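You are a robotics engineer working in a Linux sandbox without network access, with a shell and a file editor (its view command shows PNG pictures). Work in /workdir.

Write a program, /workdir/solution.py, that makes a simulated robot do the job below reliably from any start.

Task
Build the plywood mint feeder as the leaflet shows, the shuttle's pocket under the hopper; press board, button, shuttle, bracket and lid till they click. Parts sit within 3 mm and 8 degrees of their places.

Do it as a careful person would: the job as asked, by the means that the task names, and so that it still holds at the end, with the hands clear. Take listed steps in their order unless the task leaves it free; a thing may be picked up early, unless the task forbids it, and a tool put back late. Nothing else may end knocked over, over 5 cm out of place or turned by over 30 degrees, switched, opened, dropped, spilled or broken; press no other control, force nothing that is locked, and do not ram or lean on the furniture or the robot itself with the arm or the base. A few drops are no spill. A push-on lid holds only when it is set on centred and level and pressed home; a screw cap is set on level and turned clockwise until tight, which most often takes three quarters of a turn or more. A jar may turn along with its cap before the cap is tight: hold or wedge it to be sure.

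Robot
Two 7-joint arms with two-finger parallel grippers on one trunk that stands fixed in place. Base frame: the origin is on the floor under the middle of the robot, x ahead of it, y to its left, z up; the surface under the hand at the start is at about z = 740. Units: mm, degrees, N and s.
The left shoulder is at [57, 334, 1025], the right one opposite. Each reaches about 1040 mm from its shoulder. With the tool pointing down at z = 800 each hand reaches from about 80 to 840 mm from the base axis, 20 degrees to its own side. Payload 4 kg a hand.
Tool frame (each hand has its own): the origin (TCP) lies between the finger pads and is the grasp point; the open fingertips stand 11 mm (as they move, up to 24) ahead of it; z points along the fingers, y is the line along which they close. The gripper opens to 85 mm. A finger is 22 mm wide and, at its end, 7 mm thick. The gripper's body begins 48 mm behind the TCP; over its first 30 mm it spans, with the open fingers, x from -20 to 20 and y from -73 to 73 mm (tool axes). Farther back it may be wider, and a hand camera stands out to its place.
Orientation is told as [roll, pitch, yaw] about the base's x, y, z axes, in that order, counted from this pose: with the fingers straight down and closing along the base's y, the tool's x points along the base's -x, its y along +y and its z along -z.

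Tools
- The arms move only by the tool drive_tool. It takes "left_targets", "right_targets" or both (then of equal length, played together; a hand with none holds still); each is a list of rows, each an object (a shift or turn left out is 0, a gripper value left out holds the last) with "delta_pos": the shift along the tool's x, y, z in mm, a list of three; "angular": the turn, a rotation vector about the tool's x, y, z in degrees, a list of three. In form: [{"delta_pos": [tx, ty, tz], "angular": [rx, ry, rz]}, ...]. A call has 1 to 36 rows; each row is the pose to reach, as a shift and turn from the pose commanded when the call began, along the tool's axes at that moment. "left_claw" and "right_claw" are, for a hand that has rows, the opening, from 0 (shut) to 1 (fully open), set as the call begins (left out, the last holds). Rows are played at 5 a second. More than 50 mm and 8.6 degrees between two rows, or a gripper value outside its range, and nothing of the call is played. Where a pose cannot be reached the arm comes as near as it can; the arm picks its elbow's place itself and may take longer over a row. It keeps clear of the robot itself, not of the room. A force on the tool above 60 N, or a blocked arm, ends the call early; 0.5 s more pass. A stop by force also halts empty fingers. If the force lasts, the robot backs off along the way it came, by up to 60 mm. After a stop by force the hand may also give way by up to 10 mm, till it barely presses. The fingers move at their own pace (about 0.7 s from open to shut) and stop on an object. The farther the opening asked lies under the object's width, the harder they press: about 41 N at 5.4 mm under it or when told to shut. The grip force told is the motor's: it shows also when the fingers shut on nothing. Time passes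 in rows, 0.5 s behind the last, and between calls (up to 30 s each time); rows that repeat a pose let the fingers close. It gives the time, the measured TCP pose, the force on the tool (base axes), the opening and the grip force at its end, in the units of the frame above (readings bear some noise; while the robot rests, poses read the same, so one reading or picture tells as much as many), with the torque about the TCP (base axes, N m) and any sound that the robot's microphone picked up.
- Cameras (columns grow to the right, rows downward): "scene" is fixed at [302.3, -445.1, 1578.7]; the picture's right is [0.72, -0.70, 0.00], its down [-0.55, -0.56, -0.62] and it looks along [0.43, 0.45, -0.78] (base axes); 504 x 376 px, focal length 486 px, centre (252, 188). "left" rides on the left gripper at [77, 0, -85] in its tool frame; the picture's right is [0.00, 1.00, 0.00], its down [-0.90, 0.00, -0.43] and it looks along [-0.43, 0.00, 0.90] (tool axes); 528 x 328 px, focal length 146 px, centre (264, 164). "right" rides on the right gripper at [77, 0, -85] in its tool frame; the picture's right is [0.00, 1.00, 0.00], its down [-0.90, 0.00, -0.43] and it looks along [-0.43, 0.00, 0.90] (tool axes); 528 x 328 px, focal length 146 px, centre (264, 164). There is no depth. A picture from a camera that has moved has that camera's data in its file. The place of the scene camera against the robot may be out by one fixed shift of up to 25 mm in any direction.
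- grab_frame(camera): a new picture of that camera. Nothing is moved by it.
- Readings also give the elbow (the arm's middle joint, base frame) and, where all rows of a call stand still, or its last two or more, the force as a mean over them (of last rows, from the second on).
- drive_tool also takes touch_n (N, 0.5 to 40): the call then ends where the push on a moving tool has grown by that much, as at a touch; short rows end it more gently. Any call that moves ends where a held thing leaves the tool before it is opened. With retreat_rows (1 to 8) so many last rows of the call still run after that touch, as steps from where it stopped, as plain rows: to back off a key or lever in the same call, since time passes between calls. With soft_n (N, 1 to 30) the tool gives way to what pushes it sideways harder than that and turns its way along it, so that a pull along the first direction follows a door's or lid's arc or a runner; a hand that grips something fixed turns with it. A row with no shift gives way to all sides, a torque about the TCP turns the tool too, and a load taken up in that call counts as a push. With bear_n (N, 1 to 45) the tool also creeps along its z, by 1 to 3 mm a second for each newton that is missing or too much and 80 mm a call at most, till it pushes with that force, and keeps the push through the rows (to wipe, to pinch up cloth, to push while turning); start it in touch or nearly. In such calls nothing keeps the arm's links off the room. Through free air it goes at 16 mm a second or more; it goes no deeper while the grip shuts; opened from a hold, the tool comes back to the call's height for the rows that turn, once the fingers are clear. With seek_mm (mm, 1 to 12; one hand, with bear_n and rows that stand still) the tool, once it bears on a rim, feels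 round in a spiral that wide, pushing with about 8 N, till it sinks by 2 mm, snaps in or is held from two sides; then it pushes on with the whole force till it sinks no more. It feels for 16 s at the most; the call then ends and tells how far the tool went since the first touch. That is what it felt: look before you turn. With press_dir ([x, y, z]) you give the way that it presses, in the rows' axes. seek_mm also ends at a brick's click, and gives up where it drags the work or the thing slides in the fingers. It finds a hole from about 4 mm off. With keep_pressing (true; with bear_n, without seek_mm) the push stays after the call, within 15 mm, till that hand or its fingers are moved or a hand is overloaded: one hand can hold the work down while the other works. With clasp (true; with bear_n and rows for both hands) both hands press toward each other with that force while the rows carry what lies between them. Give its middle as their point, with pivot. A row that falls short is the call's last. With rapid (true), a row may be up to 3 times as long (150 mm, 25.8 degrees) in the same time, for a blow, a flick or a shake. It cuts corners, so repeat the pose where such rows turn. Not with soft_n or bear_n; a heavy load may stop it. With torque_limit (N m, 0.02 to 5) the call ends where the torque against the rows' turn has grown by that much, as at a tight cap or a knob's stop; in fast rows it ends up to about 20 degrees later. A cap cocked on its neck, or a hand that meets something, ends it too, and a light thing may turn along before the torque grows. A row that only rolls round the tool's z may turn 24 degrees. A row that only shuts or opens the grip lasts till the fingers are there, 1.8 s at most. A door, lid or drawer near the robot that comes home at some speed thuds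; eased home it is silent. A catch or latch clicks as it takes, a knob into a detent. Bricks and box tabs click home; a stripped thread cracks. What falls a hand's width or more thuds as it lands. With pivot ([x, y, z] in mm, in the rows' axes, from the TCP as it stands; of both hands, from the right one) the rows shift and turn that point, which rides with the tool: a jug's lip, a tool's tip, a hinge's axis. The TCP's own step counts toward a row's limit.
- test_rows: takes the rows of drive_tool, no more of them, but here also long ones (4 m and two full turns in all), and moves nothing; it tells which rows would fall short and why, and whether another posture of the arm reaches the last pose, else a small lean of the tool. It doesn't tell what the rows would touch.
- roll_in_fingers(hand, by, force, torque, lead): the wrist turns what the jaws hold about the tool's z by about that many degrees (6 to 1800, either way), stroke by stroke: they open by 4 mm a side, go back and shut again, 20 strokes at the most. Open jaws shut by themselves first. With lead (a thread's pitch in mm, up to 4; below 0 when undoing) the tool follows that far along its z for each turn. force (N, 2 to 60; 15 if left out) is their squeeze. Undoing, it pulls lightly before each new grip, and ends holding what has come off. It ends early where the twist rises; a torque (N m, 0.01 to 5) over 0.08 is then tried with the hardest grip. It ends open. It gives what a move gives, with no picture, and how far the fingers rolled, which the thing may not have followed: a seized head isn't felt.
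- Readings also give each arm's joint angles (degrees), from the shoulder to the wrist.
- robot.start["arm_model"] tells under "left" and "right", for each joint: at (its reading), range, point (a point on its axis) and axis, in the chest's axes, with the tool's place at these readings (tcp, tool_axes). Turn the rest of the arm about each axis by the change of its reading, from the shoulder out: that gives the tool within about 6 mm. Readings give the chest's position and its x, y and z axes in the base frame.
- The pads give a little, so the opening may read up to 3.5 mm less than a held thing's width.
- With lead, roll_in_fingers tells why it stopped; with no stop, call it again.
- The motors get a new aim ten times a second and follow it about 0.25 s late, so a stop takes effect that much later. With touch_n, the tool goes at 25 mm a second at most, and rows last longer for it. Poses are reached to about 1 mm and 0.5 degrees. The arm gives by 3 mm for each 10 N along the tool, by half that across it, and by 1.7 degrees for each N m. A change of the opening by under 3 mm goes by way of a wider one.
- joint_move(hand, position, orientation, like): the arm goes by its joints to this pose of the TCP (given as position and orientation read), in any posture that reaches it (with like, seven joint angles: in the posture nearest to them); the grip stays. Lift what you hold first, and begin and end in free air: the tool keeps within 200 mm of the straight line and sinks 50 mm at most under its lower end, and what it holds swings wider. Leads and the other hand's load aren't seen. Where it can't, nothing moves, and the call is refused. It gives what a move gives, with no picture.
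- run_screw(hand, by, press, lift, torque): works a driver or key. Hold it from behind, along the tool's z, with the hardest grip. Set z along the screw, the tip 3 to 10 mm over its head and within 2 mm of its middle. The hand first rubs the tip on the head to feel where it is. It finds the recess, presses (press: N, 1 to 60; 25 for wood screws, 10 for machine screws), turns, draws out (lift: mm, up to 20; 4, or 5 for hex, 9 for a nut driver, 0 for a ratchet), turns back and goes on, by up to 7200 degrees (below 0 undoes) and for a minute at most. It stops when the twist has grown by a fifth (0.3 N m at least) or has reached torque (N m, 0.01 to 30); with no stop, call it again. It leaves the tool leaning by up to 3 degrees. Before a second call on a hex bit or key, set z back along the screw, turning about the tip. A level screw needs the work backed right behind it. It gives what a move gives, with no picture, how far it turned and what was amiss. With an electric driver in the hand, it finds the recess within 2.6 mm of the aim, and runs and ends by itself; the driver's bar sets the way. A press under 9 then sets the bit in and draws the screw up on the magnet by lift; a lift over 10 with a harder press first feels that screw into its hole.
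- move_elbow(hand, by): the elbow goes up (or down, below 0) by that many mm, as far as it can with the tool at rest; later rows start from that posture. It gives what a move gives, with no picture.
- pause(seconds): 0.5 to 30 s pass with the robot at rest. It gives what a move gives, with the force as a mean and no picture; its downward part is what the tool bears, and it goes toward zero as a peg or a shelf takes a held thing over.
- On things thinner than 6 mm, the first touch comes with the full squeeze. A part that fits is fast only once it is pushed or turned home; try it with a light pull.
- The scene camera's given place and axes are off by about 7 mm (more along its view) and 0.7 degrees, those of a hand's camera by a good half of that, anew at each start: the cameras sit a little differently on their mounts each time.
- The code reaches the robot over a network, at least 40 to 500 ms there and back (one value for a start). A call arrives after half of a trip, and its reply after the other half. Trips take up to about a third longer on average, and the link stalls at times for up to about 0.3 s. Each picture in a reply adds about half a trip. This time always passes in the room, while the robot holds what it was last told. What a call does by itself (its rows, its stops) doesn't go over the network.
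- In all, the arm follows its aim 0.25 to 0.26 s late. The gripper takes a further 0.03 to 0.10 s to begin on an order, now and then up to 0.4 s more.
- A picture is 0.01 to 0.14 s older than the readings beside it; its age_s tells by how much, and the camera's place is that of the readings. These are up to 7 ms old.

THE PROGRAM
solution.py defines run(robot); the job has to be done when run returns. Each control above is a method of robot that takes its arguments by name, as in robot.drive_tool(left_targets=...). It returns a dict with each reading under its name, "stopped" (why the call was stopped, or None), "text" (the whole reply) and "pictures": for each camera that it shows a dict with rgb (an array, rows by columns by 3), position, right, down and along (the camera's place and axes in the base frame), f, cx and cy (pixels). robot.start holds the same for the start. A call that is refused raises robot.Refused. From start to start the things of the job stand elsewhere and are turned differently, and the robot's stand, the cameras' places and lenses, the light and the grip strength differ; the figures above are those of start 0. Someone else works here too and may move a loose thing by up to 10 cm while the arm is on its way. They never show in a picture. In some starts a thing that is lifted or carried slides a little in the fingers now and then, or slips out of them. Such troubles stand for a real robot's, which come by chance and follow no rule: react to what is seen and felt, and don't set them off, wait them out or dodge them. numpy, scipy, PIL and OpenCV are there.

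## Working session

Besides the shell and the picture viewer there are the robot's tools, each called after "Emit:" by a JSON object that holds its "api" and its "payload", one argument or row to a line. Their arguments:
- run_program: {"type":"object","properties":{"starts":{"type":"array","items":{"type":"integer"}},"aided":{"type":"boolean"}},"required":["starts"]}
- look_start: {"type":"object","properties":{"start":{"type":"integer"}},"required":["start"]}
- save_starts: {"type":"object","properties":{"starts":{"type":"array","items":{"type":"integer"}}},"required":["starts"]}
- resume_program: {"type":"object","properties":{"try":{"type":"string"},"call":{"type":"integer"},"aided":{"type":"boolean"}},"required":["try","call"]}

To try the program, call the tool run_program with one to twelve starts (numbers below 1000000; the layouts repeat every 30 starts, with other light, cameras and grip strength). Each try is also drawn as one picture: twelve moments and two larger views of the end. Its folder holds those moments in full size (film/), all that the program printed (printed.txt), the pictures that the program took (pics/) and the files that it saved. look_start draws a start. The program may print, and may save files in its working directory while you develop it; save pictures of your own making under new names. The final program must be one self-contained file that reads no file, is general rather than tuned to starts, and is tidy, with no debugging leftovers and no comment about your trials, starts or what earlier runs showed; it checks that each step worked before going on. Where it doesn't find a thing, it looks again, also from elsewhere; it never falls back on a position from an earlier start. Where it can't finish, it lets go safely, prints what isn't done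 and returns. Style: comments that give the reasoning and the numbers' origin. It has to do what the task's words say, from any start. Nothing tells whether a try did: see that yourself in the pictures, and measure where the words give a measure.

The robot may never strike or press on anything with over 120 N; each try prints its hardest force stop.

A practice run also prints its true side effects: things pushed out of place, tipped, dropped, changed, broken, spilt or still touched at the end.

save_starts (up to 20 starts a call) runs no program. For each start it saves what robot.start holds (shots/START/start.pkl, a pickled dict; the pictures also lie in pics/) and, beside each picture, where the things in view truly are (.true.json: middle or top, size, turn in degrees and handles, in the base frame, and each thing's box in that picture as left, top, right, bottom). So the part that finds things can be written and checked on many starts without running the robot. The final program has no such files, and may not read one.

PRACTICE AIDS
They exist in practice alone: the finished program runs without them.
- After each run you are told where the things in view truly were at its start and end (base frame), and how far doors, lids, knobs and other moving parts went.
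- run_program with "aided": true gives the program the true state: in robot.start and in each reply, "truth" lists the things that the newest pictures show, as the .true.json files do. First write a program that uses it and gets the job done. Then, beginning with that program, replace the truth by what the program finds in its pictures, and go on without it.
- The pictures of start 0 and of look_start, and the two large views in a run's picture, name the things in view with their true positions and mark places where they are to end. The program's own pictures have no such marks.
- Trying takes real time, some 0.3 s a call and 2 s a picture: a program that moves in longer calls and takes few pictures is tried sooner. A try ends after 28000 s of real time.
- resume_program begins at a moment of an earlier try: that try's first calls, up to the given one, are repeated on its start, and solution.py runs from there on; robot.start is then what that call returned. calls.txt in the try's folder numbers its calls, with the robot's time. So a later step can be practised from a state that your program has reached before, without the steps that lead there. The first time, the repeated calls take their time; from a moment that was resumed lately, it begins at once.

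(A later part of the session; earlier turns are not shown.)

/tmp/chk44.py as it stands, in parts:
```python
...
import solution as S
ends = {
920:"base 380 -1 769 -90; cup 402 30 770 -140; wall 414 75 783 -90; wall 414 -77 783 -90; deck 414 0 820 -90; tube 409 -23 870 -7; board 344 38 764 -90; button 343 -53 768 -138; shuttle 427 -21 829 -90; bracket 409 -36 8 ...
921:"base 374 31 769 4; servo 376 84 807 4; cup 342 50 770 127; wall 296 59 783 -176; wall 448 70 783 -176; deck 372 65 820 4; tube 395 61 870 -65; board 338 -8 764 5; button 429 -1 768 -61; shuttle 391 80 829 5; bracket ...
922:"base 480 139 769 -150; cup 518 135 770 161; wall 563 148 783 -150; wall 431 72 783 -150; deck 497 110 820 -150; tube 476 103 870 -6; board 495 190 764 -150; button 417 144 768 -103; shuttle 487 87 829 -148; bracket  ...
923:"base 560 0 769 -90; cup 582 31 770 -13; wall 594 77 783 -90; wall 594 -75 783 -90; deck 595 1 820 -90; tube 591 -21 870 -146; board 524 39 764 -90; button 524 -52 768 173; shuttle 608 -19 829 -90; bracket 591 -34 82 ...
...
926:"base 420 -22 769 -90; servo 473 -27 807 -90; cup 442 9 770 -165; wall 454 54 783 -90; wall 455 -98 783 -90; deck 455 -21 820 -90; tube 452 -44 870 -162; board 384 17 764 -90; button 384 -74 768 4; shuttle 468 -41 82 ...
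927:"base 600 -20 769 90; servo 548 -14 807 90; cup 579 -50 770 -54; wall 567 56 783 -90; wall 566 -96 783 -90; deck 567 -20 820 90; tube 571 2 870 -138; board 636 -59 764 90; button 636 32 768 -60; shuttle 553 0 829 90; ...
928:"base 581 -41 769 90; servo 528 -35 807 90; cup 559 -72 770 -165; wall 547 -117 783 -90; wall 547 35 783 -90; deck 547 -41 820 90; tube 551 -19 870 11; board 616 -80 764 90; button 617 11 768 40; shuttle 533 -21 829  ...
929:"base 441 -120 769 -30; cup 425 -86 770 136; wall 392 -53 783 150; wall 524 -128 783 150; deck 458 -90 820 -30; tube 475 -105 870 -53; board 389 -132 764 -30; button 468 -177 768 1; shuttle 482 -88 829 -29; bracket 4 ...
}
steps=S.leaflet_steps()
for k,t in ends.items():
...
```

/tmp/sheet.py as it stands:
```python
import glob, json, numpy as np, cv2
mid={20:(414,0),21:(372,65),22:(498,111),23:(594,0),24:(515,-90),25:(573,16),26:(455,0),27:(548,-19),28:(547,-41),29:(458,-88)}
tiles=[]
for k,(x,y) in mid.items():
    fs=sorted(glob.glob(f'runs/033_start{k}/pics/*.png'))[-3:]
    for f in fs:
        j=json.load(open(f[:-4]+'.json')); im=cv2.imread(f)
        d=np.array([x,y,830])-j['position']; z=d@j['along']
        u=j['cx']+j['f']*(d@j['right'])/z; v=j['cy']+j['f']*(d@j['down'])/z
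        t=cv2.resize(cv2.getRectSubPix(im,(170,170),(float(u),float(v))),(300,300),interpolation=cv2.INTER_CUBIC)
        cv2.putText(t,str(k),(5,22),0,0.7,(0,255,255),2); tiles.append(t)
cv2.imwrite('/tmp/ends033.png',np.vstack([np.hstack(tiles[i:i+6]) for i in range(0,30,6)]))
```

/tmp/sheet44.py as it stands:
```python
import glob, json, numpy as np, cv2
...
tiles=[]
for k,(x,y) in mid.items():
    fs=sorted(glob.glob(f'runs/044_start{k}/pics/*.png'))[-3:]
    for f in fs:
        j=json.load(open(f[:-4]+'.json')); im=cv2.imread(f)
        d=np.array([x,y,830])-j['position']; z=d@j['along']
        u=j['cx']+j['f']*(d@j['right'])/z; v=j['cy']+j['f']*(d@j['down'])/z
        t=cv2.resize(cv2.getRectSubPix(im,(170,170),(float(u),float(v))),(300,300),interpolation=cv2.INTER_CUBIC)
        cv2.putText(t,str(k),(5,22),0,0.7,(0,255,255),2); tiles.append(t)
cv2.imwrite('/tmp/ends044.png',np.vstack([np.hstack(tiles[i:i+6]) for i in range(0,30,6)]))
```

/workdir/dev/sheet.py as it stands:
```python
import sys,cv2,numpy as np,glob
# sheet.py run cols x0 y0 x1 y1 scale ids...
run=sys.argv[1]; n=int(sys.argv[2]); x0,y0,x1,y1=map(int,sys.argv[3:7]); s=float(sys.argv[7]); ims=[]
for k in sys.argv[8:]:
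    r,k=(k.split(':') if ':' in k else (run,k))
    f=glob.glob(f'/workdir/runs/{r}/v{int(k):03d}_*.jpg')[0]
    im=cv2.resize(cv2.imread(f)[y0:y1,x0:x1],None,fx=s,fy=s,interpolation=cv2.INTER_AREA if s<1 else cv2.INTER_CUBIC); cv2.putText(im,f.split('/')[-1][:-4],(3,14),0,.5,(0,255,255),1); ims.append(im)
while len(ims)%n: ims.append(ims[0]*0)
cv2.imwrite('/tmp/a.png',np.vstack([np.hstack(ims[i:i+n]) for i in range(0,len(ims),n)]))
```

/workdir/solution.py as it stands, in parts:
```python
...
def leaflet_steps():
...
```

Emit:
{"api": "run_program", "payload": {
  "starts": [920,921,922,923,924,925,926,927,928,929]
}}

```text
start 920: the program ran to its end; ended at 766 s after 388 calls; force stops 0; side effects: none; picture: runs/044_start920/film.png
truly, at the start (base frame, mm): feeder base middle [647.0, -47.0, 769.0], turned -97.0 degrees; micro servo middle [518.0, 163.0, 757.0], turned -136.0 degrees; catch cup middle [559.0, 294.0, 755.0], turned -103.0 degrees; feeder wall middle [650.0, 245.0, 783.0], turned -90.0 degrees; feeder wall middle [650.0, 190.0, 783.0], turned -90.0 degrees; feeder deck middle [513.0, -18.0, 747.0], turned 88.0 degrees; hopper tube middle [506.0, -284.0, 782.0], turned -38.0 degrees; feeder controller board middle [675.0, 120.0, 745.0], turned 35.0 degrees; feed button middle [501.0, -348.0, 751.0], turned 177.0 degrees; mint shuttle middle [677.0, -235.0, 749.0], turned -154.0 degrees; hopper bracket middle [444.0, -197.0, 748.0], turned 152.0 degrees; hopper lid middle [592.0, -192.0, 746.0], turned 130.0 degrees
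truly, at the end (base frame, mm): feeder base middle [380.0, -1.0, 769.0], turned -90.0 degrees; catch cup middle [402.0, 30.0, 770.0], turned -140.0 degrees; feeder wall middle [414.0, 75.0, 783.0], turned -90.0 degrees; feeder wall middle [414.0, -77.0, 783.0], turned -90.0 degrees; feeder deck middle [414.0, 0.0, 820.0], turned -90.0 degrees; hopper tube middle [409.0, -23.0, 870.0], turned -7.0 degrees; feeder controller board middle [344.0, 38.0, 764.0], turned -90.0 degrees; feed button middle [343.0, -53.0, 768.0], turned -138.0 degrees; mint shuttle middle [427.0, -21.0, 829.0], turned -90.0 degrees; hopper bracket middle [409.0, -36.0, 829.0], turned -90.0 degrees; hopper lid middle [409.0, -23.0, 910.0], turned 159.0 degrees; yellow banana plug middle [492.0, -745.0, 746.0], turned -90.0 degrees
Trying again: the part left the fingers.
Trying again: stopped in row 3 (left hand): the held thing left the tool; the commanded pose is now the measured one.
Trying again: the part left the fingers.
The feeder is built.

start 921: the program ran to its end; ended at 633 s after 319 calls; force stops 0; side effects: none; picture: runs/044_start921/film.png
truly, at the start (base frame, mm): feeder base middle [375.0, 31.0, 769.0], turned 4.0 degrees; micro servo middle [706.0, 185.0, 757.0], turned -58.0 degrees; catch cup middle [387.0, 190.0, 755.0], turned 168.0 degrees; feeder wall middle [600.0, 245.0, 783.0], turned -90.0 degrees; feeder wall middle [600.0, 190.0, 783.0], turned -90.0 degrees; feeder deck middle [629.0, -140.0, 747.0], turned 179.0 degrees; hopper tube middle [610.0, 4.0, 782.0], turned -54.0 degrees; feeder controller board middle [710.0, -4.0, 745.0], turned 90.0 degrees; feed button middle [409.0, -266.0, 751.0], turned -95.0 degrees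; mint shuttle middle [456.0, -137.0, 749.0], turned 0.0 degrees; hopper bracket middle [717.0, -233.0, 748.0], turned -145.0 degrees; hopper lid middle [557.0, -197.0, 746.0], turned -176.0 degrees
truly, at the end (base frame, mm): feeder base middle [374.0, 31.0, 769.0], turned 4.0 degrees; micro servo middle [376.0, 84.0, 807.0], turned 4.0 degrees; catch cup middle [342.0, 50.0, 770.0], turned 127.0 degrees; feeder wall middle [296.0, 59.0, 783.0], turned -176.0 degrees; feeder wall middle [448.0, 70.0, 783.0], turned -176.0 degrees; feeder deck middle [372.0, 65.0, 820.0], turned 4.0 degrees; hopper tube middle [395.0, 61.0, 870.0], turned -65.0 degrees; feeder controller board middle [338.0, -8.0, 764.0], turned 5.0 degrees; feed button middle [429.0, -1.0, 768.0], turned -61.0 degrees; mint shuttle middle [391.0, 80.0, 829.0], turned 5.0 degrees; hopper bracket middle [408.0, 63.0, 829.0], turned 6.0 degrees; hopper lid middle [395.0, 61.0, 910.0], turned -142.0 degrees; yellow banana plug middle [442.0, -745.0, 746.0], turned -90.0 degrees
The feeder is built.

start 922: the program ran to its end; ended at 677 s after 334 calls; force stops 0; side effects: none; picture: runs/044_start922/film.png
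truly, at the start (base frame, mm): feeder base middle [658.0, -75.0, 769.0], turned -98.0 degrees; micro servo middle [765.0, -142.0, 757.0], turned -84.0 degrees; catch cup middle [757.0, 103.0, 755.0], turned -154.0 degrees; feeder wall middle [650.0, 245.0, 783.0], turned -90.0 degrees; feeder wall middle [650.0, 190.0, 783.0], turned -90.0 degrees; feeder deck middle [630.0, -305.0, 759.0], turned -90.0 degrees; hopper tube middle [480.0, -116.0, 782.0], turned -20.0 degrees; feeder controller board middle [477.0, -5.0, 745.0], turned 51.0 degrees; feed button middle [376.0, -129.0, 751.0], turned -133.0 degrees; mint shuttle middle [478.0, -339.0, 749.0], turned 53.0 degrees; hopper bracket middle [767.0, -291.0, 748.0], turned -111.0 degrees; hopper lid middle [374.0, 61.0, 746.0], turned 52.0 degrees
truly, at the end (base frame, mm): feeder base middle [480.0, 139.0, 769.0], turned -150.0 degrees; catch cup middle [518.0, 135.0, 770.0], turned 161.0 degrees; feeder wall middle [563.0, 148.0, 783.0], turned -150.0 degrees; feeder wall middle [431.0, 72.0, 783.0], turned -150.0 degrees; feeder deck middle [497.0, 110.0, 820.0], turned -150.0 degrees; hopper tube middle [476.0, 103.0, 870.0], turned -6.0 degrees; feeder controller board middle [495.0, 190.0, 764.0], turned -150.0 degrees; feed button middle [417.0, 144.0, 768.0], turned -103.0 degrees; mint shuttle middle [487.0, 87.0, 829.0], turned -148.0 degrees; hopper bracket middle [464.0, 96.0, 829.0], turned -150.0 degrees; hopper lid middle [476.0, 103.0, 910.0], turned 83.0 degrees; yellow banana plug middle [492.0, -745.0, 746.0], turned -90.0 degrees
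The feeder is built.

start 923: the program ran to its end; ended at 747 s after 360 calls; force stops 0; side effects: none; picture: runs/044_start923/film.png
truly, at the start (base frame, mm): feeder base middle [639.0, -46.0, 769.0], turned -88.0 degrees; micro servo middle [661.0, 93.0, 757.0], turned -57.0 degrees; catch cup middle [451.0, -2.0, 755.0], turned -28.0 degrees; feeder wall middle [650.0, 245.0, 783.0], turned -90.0 degrees; feeder wall middle [650.0, 190.0, 783.0], turned -90.0 degrees; feeder deck middle [521.0, -200.0, 754.0], turned 91.0 degrees; hopper tube middle [721.0, 102.0, 782.0], turned -133.0 degrees; feeder controller board middle [478.0, -234.0, 745.0], turned 97.0 degrees; feed button middle [759.0, -244.0, 751.0], turned 113.0 degrees; mint shuttle middle [546.0, -365.0, 749.0], turned 107.0 degrees; hopper bracket middle [617.0, -205.0, 748.0], turned 56.0 degrees; hopper lid middle [510.0, 211.0, 746.0], turned 115.0 degrees
truly, at the end (base frame, mm): feeder base middle [560.0, 0.0, 769.0], turned -90.0 degrees; catch cup middle [582.0, 31.0, 770.0], turned -13.0 degrees; feeder wall middle [594.0, 77.0, 783.0], turned -90.0 degrees; feeder wall middle [594.0, -75.0, 783.0], turned -90.0 degrees; feeder deck middle [595.0, 1.0, 820.0], turned -90.0 degrees; hopper tube middle [591.0, -21.0, 870.0], turned -146.0 degrees; feeder controller board middle [524.0, 39.0, 764.0], turned -90.0 degrees; feed button middle [524.0, -52.0, 768.0], turned 173.0 degrees; mint shuttle middle [608.0, -19.0, 829.0], turned -90.0 degrees; hopper bracket middle [591.0, -34.0, 829.0], turned -89.0 degrees; hopper lid middle [591.0, -21.0, 910.0], turned 54.0 degrees; yellow banana plug middle [492.0, -745.0, 746.0], turned -90.0 degrees
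Trying again: the part left the fingers.
Trying again: stopped in row 2 (left hand): the held thing left the tool; the commanded pose is now the measured one.
Trying again: the fingers did not close on the deck.
The feeder is built.

start 924: the program ran to its end; ended at 817 s after 379 calls; force stops 0; side effects: none; picture: runs/044_start924/film.png
truly, at the start (base frame, mm): feeder base middle [540.0, -89.0, 769.0], turned -112.0 degrees; micro servo middle [487.0, 86.0, 757.0], turned -29.0 degrees; catch cup middle [691.0, 182.0, 755.0], turned -136.0 degrees; feeder wall middle [600.0, 195.0, 783.0], turned -90.0 degrees; feeder wall middle [600.0, 140.0, 783.0], turned -90.0 degrees; feeder deck middle [693.0, -110.0, 753.0], turned -89.0 degrees; hopper tube middle [518.0, -406.0, 782.0], turned -50.0 degrees; feeder controller board middle [405.0, 86.0, 745.0], turned -110.0 degrees; feed button middle [558.0, -268.0, 751.0], turned -122.0 degrees; mint shuttle middle [410.0, -293.0, 749.0], turned 116.0 degrees; hopper bracket middle [641.0, -427.0, 748.0], turned 91.0 degrees; hopper lid middle [733.0, -46.0, 746.0], turned 18.0 degrees; feeder leaflet middle [884.0, -34.0, 873.0], turned -94.0 degrees
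truly, at the end (base frame, mm): feeder base middle [500.0, -60.0, 769.0], turned -150.0 degrees; micro servo middle [522.0, -108.0, 807.0], turned -150.0 degrees; catch cup middle [539.0, -63.0, 770.0], turned -166.0 degrees; feeder wall middle [583.0, -51.0, 783.0], turned -150.0 degrees; feeder deck middle [517.0, -88.0, 820.0], turned -150.0 degrees; feeder controller board middle [516.0, -9.0, 764.0], turned -150.0 degrees; feed button middle [437.0, -54.0, 768.0], turned -92.0 degrees; hopper lid middle [497.0, -95.0, 910.0], turned 31.0 degrees
Trying again: the fingers did not close on the deck.
Trying again: the lid is not where it was.
The feeder is built.

start 925: the program ran to its end; ended at 807 s after 393 calls; force stops 0; side effects: none; picture: runs/044_start925/film.png
truly, at the start (base frame, mm): feeder base middle [659.0, 63.0, 769.0], turned 90.0 degrees; micro servo middle [480.0, -73.0, 757.0], turned 6.0 degrees; catch cup middle [347.0, 71.0, 755.0], turned 13.0 degrees; feeder wall middle [650.0, 245.0, 783.0], turned -90.0 degrees; feeder wall middle [650.0, 190.0, 783.0], turned -90.0 degrees; feeder deck middle [615.0, -174.0, 747.0], turned -131.0 degrees; hopper tube middle [805.0, -100.0, 782.0], turned 95.0 degrees; feeder controller board middle [753.0, 255.0, 745.0], turned -60.0 degrees; feed button middle [489.0, 35.0, 751.0], turned 57.0 degrees; mint shuttle middle [420.0, -207.0, 749.0], turned -43.0 degrees; hopper bracket middle [747.0, -287.0, 750.0], turned -36.0 degrees; hopper lid middle [522.0, 108.0, 746.0], turned 98.0 degrees
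truly, at the end (base frame, mm): feeder base middle [598.0, 0.0, 769.0], turned 60.0 degrees; feeder wall middle [531.0, -49.0, 783.0], turned -120.0 degrees; feeder wall middle [607.0, 83.0, 783.0], turned -120.0 degrees; feeder deck middle [570.0, 17.0, 820.0], turned 60.0 degrees; hopper tube middle [585.0, 34.0, 870.0], turned 108.0 degrees; feeder controller board middle [610.0, -52.0, 764.0], turned 60.0 degrees; feed button middle [656.0, 27.0, 768.0], turned 72.0 degrees; mint shuttle middle [568.0, 40.0, 829.0], turned 58.0 degrees; hopper bracket middle [591.0, 45.0, 829.0], turned 61.0 degrees; hopper lid middle [585.0, 34.0, 910.0], turned 111.0 degrees; yellow banana plug middle [492.0, -745.0, 746.0], turned -90.0 degrees
Trying again: the part left the fingers.
Trying again: stopped in row 1 (left hand): the held thing left the tool; the commanded pose is now the measured one.
Trying again: the part left the fingers.
The feeder is built.

start 926: the program ran to its end; ended at 735 s after 387 calls; force stops 0; side effects: none; picture: runs/044_start926/film.png
truly, at the start (base frame, mm): feeder base middle [705.0, -70.0, 769.0], turned -97.0 degrees; micro servo middle [548.0, -114.0, 757.0], turned 69.0 degrees; catch cup middle [549.0, 117.0, 755.0], turned -150.0 degrees; feeder wall middle [700.0, 195.0, 783.0], turned -90.0 degrees; feeder wall middle [700.0, 140.0, 783.0], turned -90.0 degrees; feeder deck middle [612.0, -444.0, 754.0], turned 12.0 degrees; hopper tube middle [594.0, -188.0, 782.0], turned -177.0 degrees; feeder controller board middle [855.0, 195.0, 745.0], turned -80.0 degrees; feed button middle [809.0, 73.0, 751.0], turned 64.0 degrees; mint shuttle middle [597.0, -323.0, 749.0], turned 52.0 degrees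; hopper bracket middle [839.0, -205.0, 748.0], turned -35.0 degrees; hopper lid middle [508.0, -218.0, 746.0], turned -164.0 degrees
truly, at the end (base frame, mm): feeder base middle [420.0, -22.0, 769.0], turned -90.0 degrees; micro servo middle [473.0, -27.0, 807.0], turned -90.0 degrees; catch cup middle [442.0, 9.0, 770.0], turned -165.0 degrees; feeder wall middle [454.0, 54.0, 783.0], turned -90.0 degrees; feeder wall middle [455.0, -98.0, 783.0], turned -90.0 degrees; feeder deck middle [455.0, -21.0, 820.0], turned -90.0 degrees; hopper tube middle [452.0, -44.0, 870.0], turned -162.0 degrees; feeder controller board middle [384.0, 17.0, 764.0], turned -90.0 degrees; feed button middle [384.0, -74.0, 768.0], turned 4.0 degrees; mint shuttle middle [468.0, -41.0, 829.0], turned -89.0 degrees; hopper bracket middle [451.0, -57.0, 829.0], turned -90.0 degrees; hopper lid middle [452.0, -44.0, 910.0], turned -149.0 degrees
Trying again: the base is not where it was.
The feeder is built.

start 927: the program ran to its end; ended at 711 s after 333 calls; force stops 0; side effects: none; picture: runs/044_start927/film.png
truly, at the start (base frame, mm): feeder base middle [665.0, -37.0, 769.0], turned -23.0 degrees; micro servo middle [398.0, 52.0, 757.0], turned -41.0 degrees; catch cup middle [474.0, -54.0, 755.0], turned -54.0 degrees; feeder wall middle [600.0, 195.0, 783.0], turned -90.0 degrees; feeder wall middle [600.0, 140.0, 783.0], turned -90.0 degrees; feeder deck middle [523.0, -449.0, 754.0], turned -155.0 degrees; hopper tube middle [714.0, -201.0, 782.0], turned -168.0 degrees; feeder controller board middle [726.0, 207.0, 745.0], turned -157.0 degrees; feed button middle [403.0, -22.0, 751.0], turned -75.0 degrees; mint shuttle middle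 [613.0, -223.0, 749.0], turned -43.0 degrees; hopper bracket middle [725.0, -286.0, 748.0], turned 180.0 degrees; hopper lid middle [519.0, -249.0, 746.0], turned 80.0 degrees
truly, at the end (base frame, mm): feeder base middle [600.0, -20.0, 769.0], turned 90.0 degrees; micro servo middle [548.0, -14.0, 807.0], turned 90.0 degrees; catch cup middle [579.0, -50.0, 770.0], turned -54.0 degrees; feeder wall middle [567.0, 56.0, 783.0], turned -90.0 degrees; feeder wall middle [566.0, -96.0, 783.0], turned -90.0 degrees; feeder deck middle [567.0, -20.0, 820.0], turned 90.0 degrees; hopper tube middle [571.0, 2.0, 870.0], turned -138.0 degrees; feeder controller board middle [636.0, -59.0, 764.0], turned 90.0 degrees; feed button middle [636.0, 32.0, 768.0], turned -60.0 degrees; mint shuttle middle [553.0, 0.0, 829.0], turned 90.0 degrees; hopper bracket middle [571.0, 15.0, 829.0], turned 89.0 degrees; hopper lid middle [571.0, 2.0, 910.0], turned 110.0 degrees
The feeder is built.

start 928: the program ran to its end; ended at 758 s after 397 calls; force stops 0; side effects: none; picture: runs/044_start928/film.png
truly, at the start (base frame, mm): feeder base middle [583.0, -151.0, 769.0], turned -89.0 degrees; micro servo middle [380.0, 80.0, 757.0], turned 176.0 degrees; catch cup middle [499.0, 109.0, 755.0], turned -150.0 degrees; feeder wall middle [600.0, 195.0, 783.0], turned -90.0 degrees; feeder wall middle [600.0, 140.0, 783.0], turned -90.0 degrees; feeder deck middle [561.0, -459.0, 747.0], turned 174.0 degrees; hopper tube middle [435.0, -66.0, 782.0], turned 10.0 degrees; feeder controller board middle [311.0, -35.0, 745.0], turned -132.0 degrees; feed button middle [645.0, -7.0, 751.0], turned -125.0 degrees; mint shuttle middle [421.0, -308.0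, 749.0], turned 1.0 degrees; hopper bracket middle [380.0, -208.0, 748.0], turned -116.0 degrees; hopper lid middle [753.0, -243.0, 746.0], turned -32.0 degrees
truly, at the end (base frame, mm): feeder base middle [581.0, -41.0, 769.0], turned 90.0 degrees; micro servo middle [528.0, -35.0, 807.0], turned 90.0 degrees; catch cup middle [559.0, -72.0, 770.0], turned -165.0 degrees; feeder wall middle [547.0, -117.0, 783.0], turned -90.0 degrees; feeder wall middle [547.0, 35.0, 783.0], turned -90.0 degrees; feeder deck middle [547.0, -41.0, 820.0], turned 90.0 degrees; hopper tube middle [551.0, -19.0, 870.0], turned 11.0 degrees; feeder controller board middle [616.0, -80.0, 764.0], turned 90.0 degrees; feed button middle [617.0, 11.0, 768.0], turned 40.0 degrees; mint shuttle middle [533.0, -21.0, 829.0], turned 90.0 degrees; hopper bracket middle [551.0, -6.0, 829.0], turned 90.0 degrees; hopper lid middle [551.0, -19.0, 910.0], turned -3.0 degrees
Trying again: the part left the fingers.
Trying again: the fingers did not close on the deck.
Trying again: the deck is not where it was.
The feeder is built.

start 929: the program ran to its end; ended at 716 s after 339 calls; force stops 0; side effects: none; picture: runs/044_start929/film.png
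truly, at the start (base frame, mm): feeder base middle [702.0, 52.0, 769.0], turned -88.0 degrees; micro servo middle [566.0, -53.0, 757.0], turned -85.0 degrees; catch cup middle [440.0, 118.0, 755.0], turned 150.0 degrees; feeder wall middle [700.0, 295.0, 783.0], turned -90.0 degrees; feeder wall middle [700.0, 240.0, 783.0], turned -90.0 degrees; feeder deck middle [680.0, -255.0, 759.0], turned -90.0 degrees; hopper tube middle [484.0, 6.0, 782.0], turned -38.0 degrees; feeder controller board middle [802.0, 324.0, 745.0], turned -151.0 degrees; feed button middle [709.0, -118.0, 751.0], turned 1.0 degrees; mint shuttle middle [550.0, 87.0, 749.0], turned 58.0 degrees; hopper bracket middle [797.0, -128.0, 748.0], turned -126.0 degrees; hopper lid middle [369.0, -196.0, 746.0], turned -169.0 degrees
truly, at the end (base frame, mm): feeder base middle [441.0, -120.0, 769.0], turned -30.0 degrees; catch cup middle [425.0, -86.0, 770.0], turned 136.0 degrees; feeder wall middle [392.0, -53.0, 783.0], turned 150.0 degrees; feeder wall middle [524.0, -128.0, 783.0], turned 150.0 degrees; feeder deck middle [458.0, -90.0, 820.0], turned -30.0 degrees; hopper tube middle [475.0, -105.0, 870.0], turned -53.0 degrees; feeder controller board middle [389.0, -132.0, 764.0], turned -30.0 degrees; feed button middle [468.0, -177.0, 768.0], turned 1.0 degrees; mint shuttle middle [482.0, -88.0, 829.0], turned -29.0 degrees; hopper bracket middle [487.0, -111.0, 829.0], turned -30.0 degrees; hopper lid middle [475.0, -105.0, 910.0], turned -155.0 degrees; yellow banana plug middle [542.0, -695.0, 746.0], turned -90.0 degrees
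The feeder is built.
```

```bash
cd /workdir && md5sum solution.py dev/final_044.py && python3 - <<'EOF'
s=open('/tmp/chk.py').read()
a=s.index('ends = {'); b=s.index('steps=S.leaflet_steps()')
ends='''ends = {
920:"base 380 -1 769 -90; cup 402 30 770 -140; wall 414 75 783 -90; wall 414 -77 783 -90; deck 414 0 820 -90; tube 409 -23 870 -7; board 344 38 764 -90; button 343 -53 768 -138; shuttle 427 -21 829 -90; bracket 409 -36 829 -90; lid 409 -23 910 159",
921:"base 374 31 769 4; servo 376 84 807 4; cup 342 50 770 127; wall 296 59 783 -176; wall 448 70 783 -176; deck 372 65 820 4; tube 395 61 870 -65; board 338 -8 764 5; button 429 -1 768 -61; shuttle 391 80 829 5; bracket 408 63 829 6; lid 395 61 910 -142",
922:"base 480 139 769 -150; cup 518 135 770 161; wall 563 148 783 -150; wall 431 72 783 -150; deck 497 110 820 -150; tube 476 103 870 -6; board 495 190 764 -150; button 417 144 768 -103; shuttle 487 87 829 -148; bracket 464 96 829 -150; lid 476 103 910 83",
923:"base 560 0 769 -90; cup 582 31 770 -13; wall 594 77 783 -90; wall 594 -75 783 -90; deck 595 1 820 -90; tube 591 -21 870 -146; board 524 39 764 -90; button 524 -52 768 173; shuttle 608 -19 829 -90; bracket 591 -34 829 -89; lid 591 -21 910 54",
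924:"base 500 -60 769 -150; servo 522 -108 807 -150; cup 539 -63 770 -166; wall 583 -51 783 -150; deck 517 -88 820 -150; board 516 -9 764 -150; button 437 -54 768 -92; lid 497 -95 910 31",
925:"base 598 0 769 60; wall 531 -49 783 -120; wall 607 83 783 -120; deck 570 17 820 60; tube 585 34 870 108; board 610 -52 764 60; button 656 27 768 72; shuttle 568 40 829 58; bracket 591 45 829 61; lid 585 34 910 111",
926:"base 420 -22 769 -90; servo 473 -27 807 -90; cup 442 9 770 -165; wall 454 54 783 -90; wall 455 -98 783 -90; deck 455 -21 820 -90; tube 452 -44 870 -162; board 384 17 764 -90; button 384 -74 768 4; shuttle 468 -41 829 -89; bracket 451 -57 829 -90; lid 452 -44 910 -149",
927:"base 600 -20 769 90; servo 548 -14 807 90; cup 579 -50 770 -54; wall 567 56 783 -90; wall 566 -96 783 -90; deck 567 -20 820 90; tube 571 2 870 -138; board 636 -59 764 90; button 636 32 768 -60; shuttle 553 0 829 90; bracket 571 15 829 89; lid 571 2 910 110",
928:"base 581 -41 769 90; servo 528 -35 807 90; cup 559 -72 770 -165; wall 547 -117 783 -90; wall 547 35 783 -90; deck 547 -41 820 90; tube 551 -19 870 11; board 616 -80 764 90; button 617 11 768 40; shuttle 533 -21 829 90; bracket 551 -6 829 90; lid 551 -19 910 -3",
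929:"base 441 -120 769 -30; cup 425 -86 770 136; wall 392 -53 783 150; wall 524 -128 783 150; deck 458 -90 820 -30; tube 475 -105 870 -53; board 389 -132 764 -30; button 468 -177 768 1; shuttle 482 -88 829 -29; bracket 487 -111 829 -30; lid 475 -105 910 -155",
}
'''
open('/tmp/chk44.py','w').write(s[:a]+ends+s[b:])
t=open('/tmp/sheet.py').read()
a=t.index('mid={'); b=t.index('tiles=[]')
t=t[:a]+"mid={920:(414,0),921:(372,65),922:(497,110),923:(595,1),924:(517,-88),925:(570,17),926:(455,-21),927:(567,-20),928:(547,-41),929:(458,-90)}\n"+t[b:]
open('/tmp/sheet44.py','w').write(t.replace('033','044'))
EOF
python3 /tmp/chk44.py; python3 /tmp/sheet44.py
```

```text
0bbe58aab724314c24772758337f0600  solution.py
0bbe58aab724314c24772758337f0600  dev/final_044.py
920 worst mm (np.float64(1.8), 'button') worst deg (0.0, 'wall') not listed ['servo']
921 worst mm (np.float64(2.0), 'lid') worst deg (2.0, 'bracket') not listed []
922 worst mm (np.float64(1.5), 'shuttle') worst deg (2.0, 'shuttle') not listed ['servo']
923 worst mm (np.float64(1.6), 'bracket') worst deg (1.0, 'bracket') not listed ['servo']
924 worst mm (np.float64(2.3), 'lid') worst deg (0.0, 'wall') not listed ['wall', 'shuttle', 'bracket', 'tube']
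925 worst mm (np.float64(2.1), 'lid') worst deg (2.0, 'shuttle') not listed ['cup', 'servo']
926 worst mm (np.float64(2.1), 'lid') worst deg (1.0, 'shuttle') not listed []
927 worst mm (np.float64(1.5), 'servo') worst deg (1.0, 'bracket') not listed []
928 worst mm (np.float64(1.5), 'button') worst deg (0.0, 'wall') not listed []
929 worst mm (np.float64(1.5), 'button') worst deg (1.0, 'shuttle') not listed ['servo']
```

View /tmp/ends044.png

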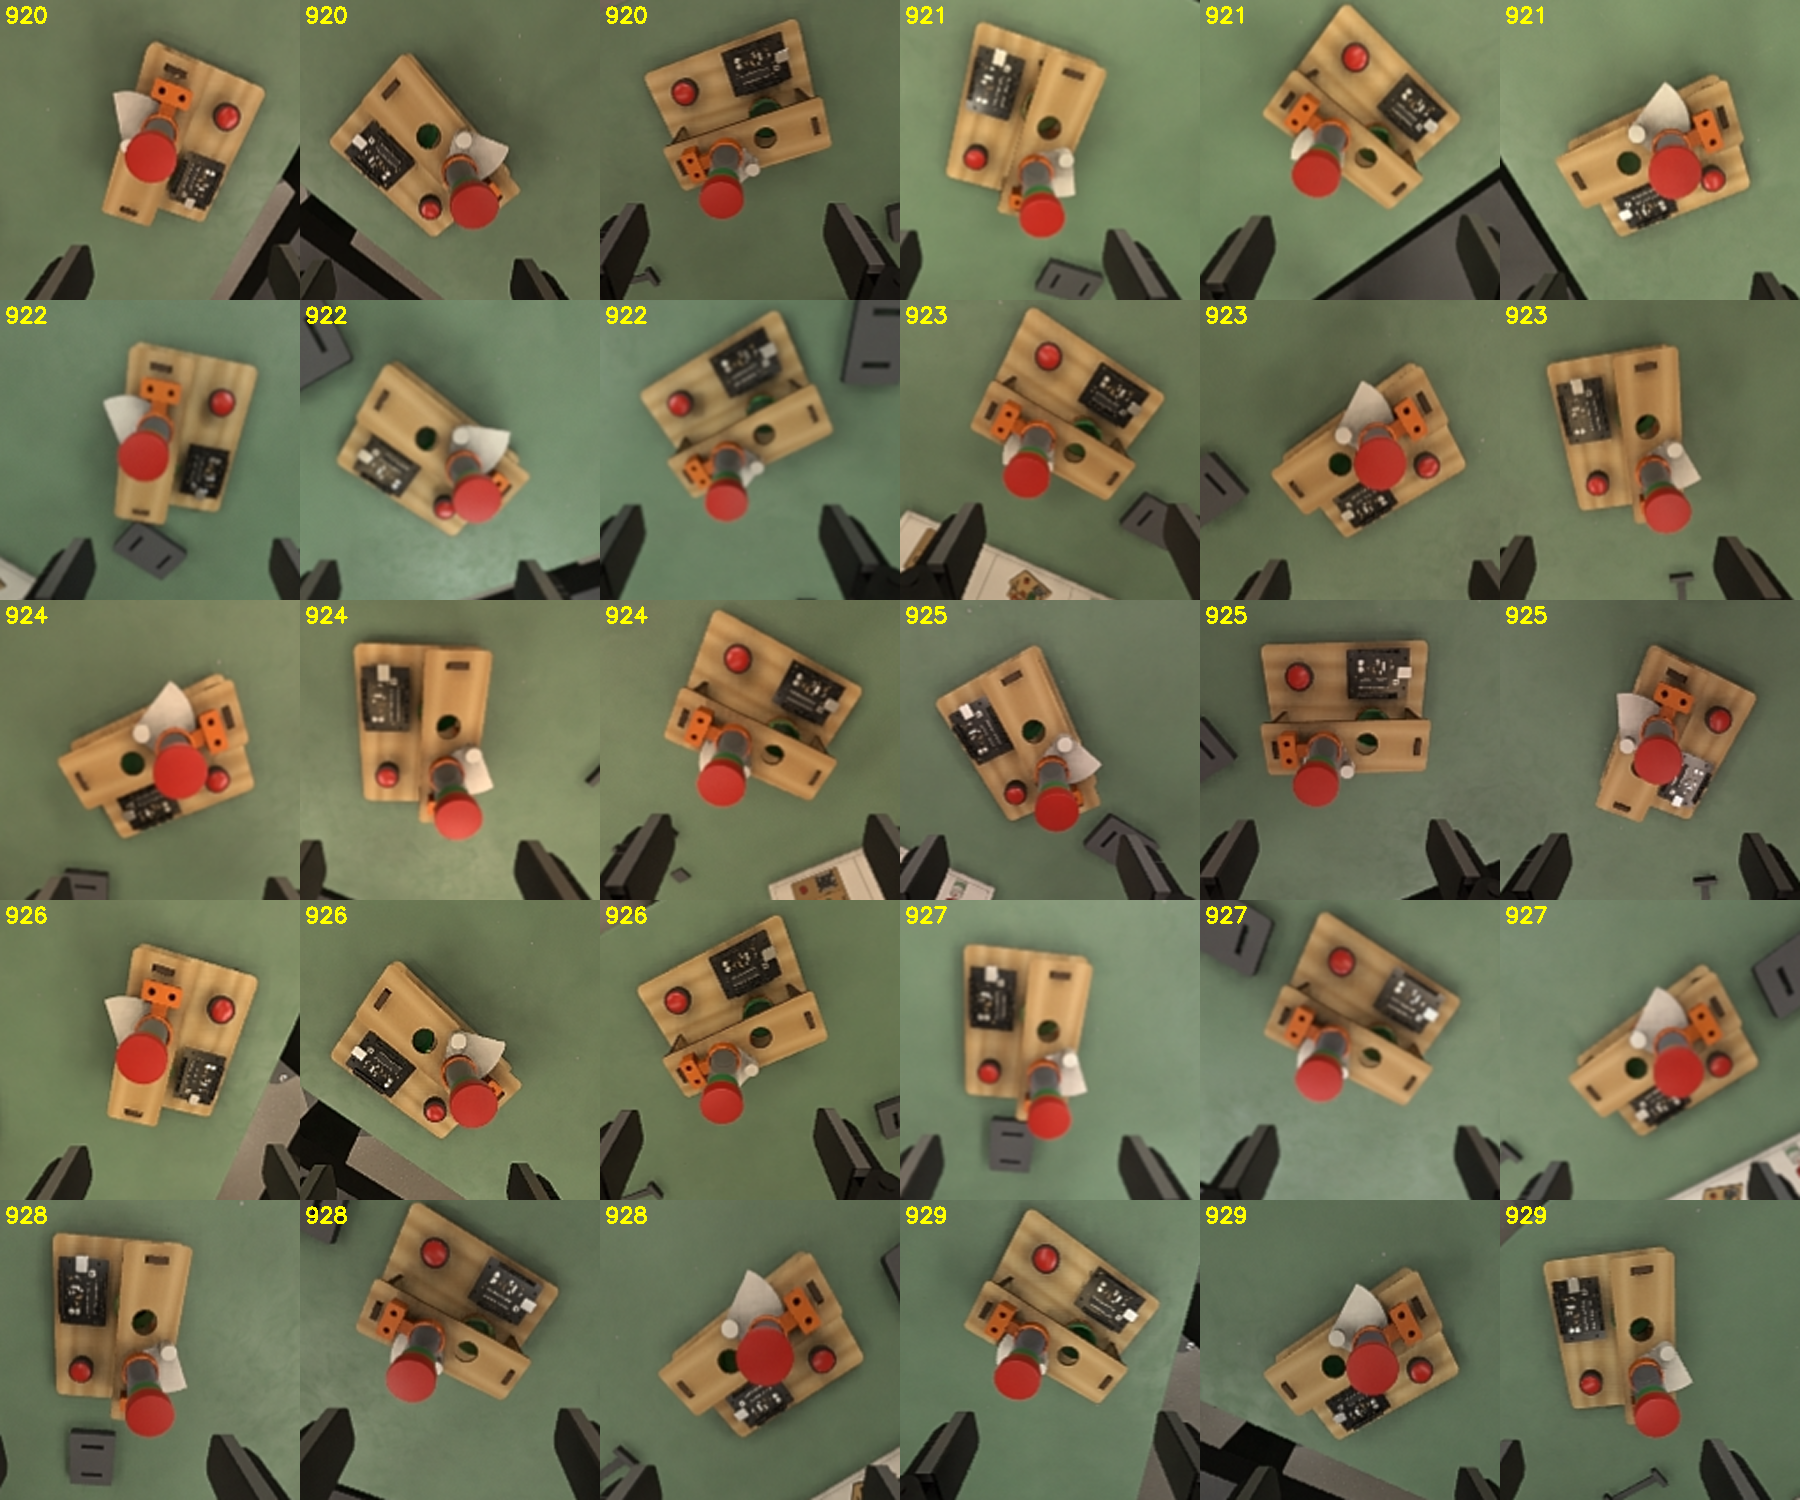

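```bash
cd /workdir && md5sum solution.py dev/final_044.py && python3 -m py_compile solution.py && wc -l solution.py && grep -n "open(\|pickle\|truth\|imwrite\|\.save(" solution.py | head
```

```text
0bbe58aab724314c24772758337f0600  solution.py
0bbe58aab724314c24772758337f0600  dev/final_044.py
2495 solution.py
```

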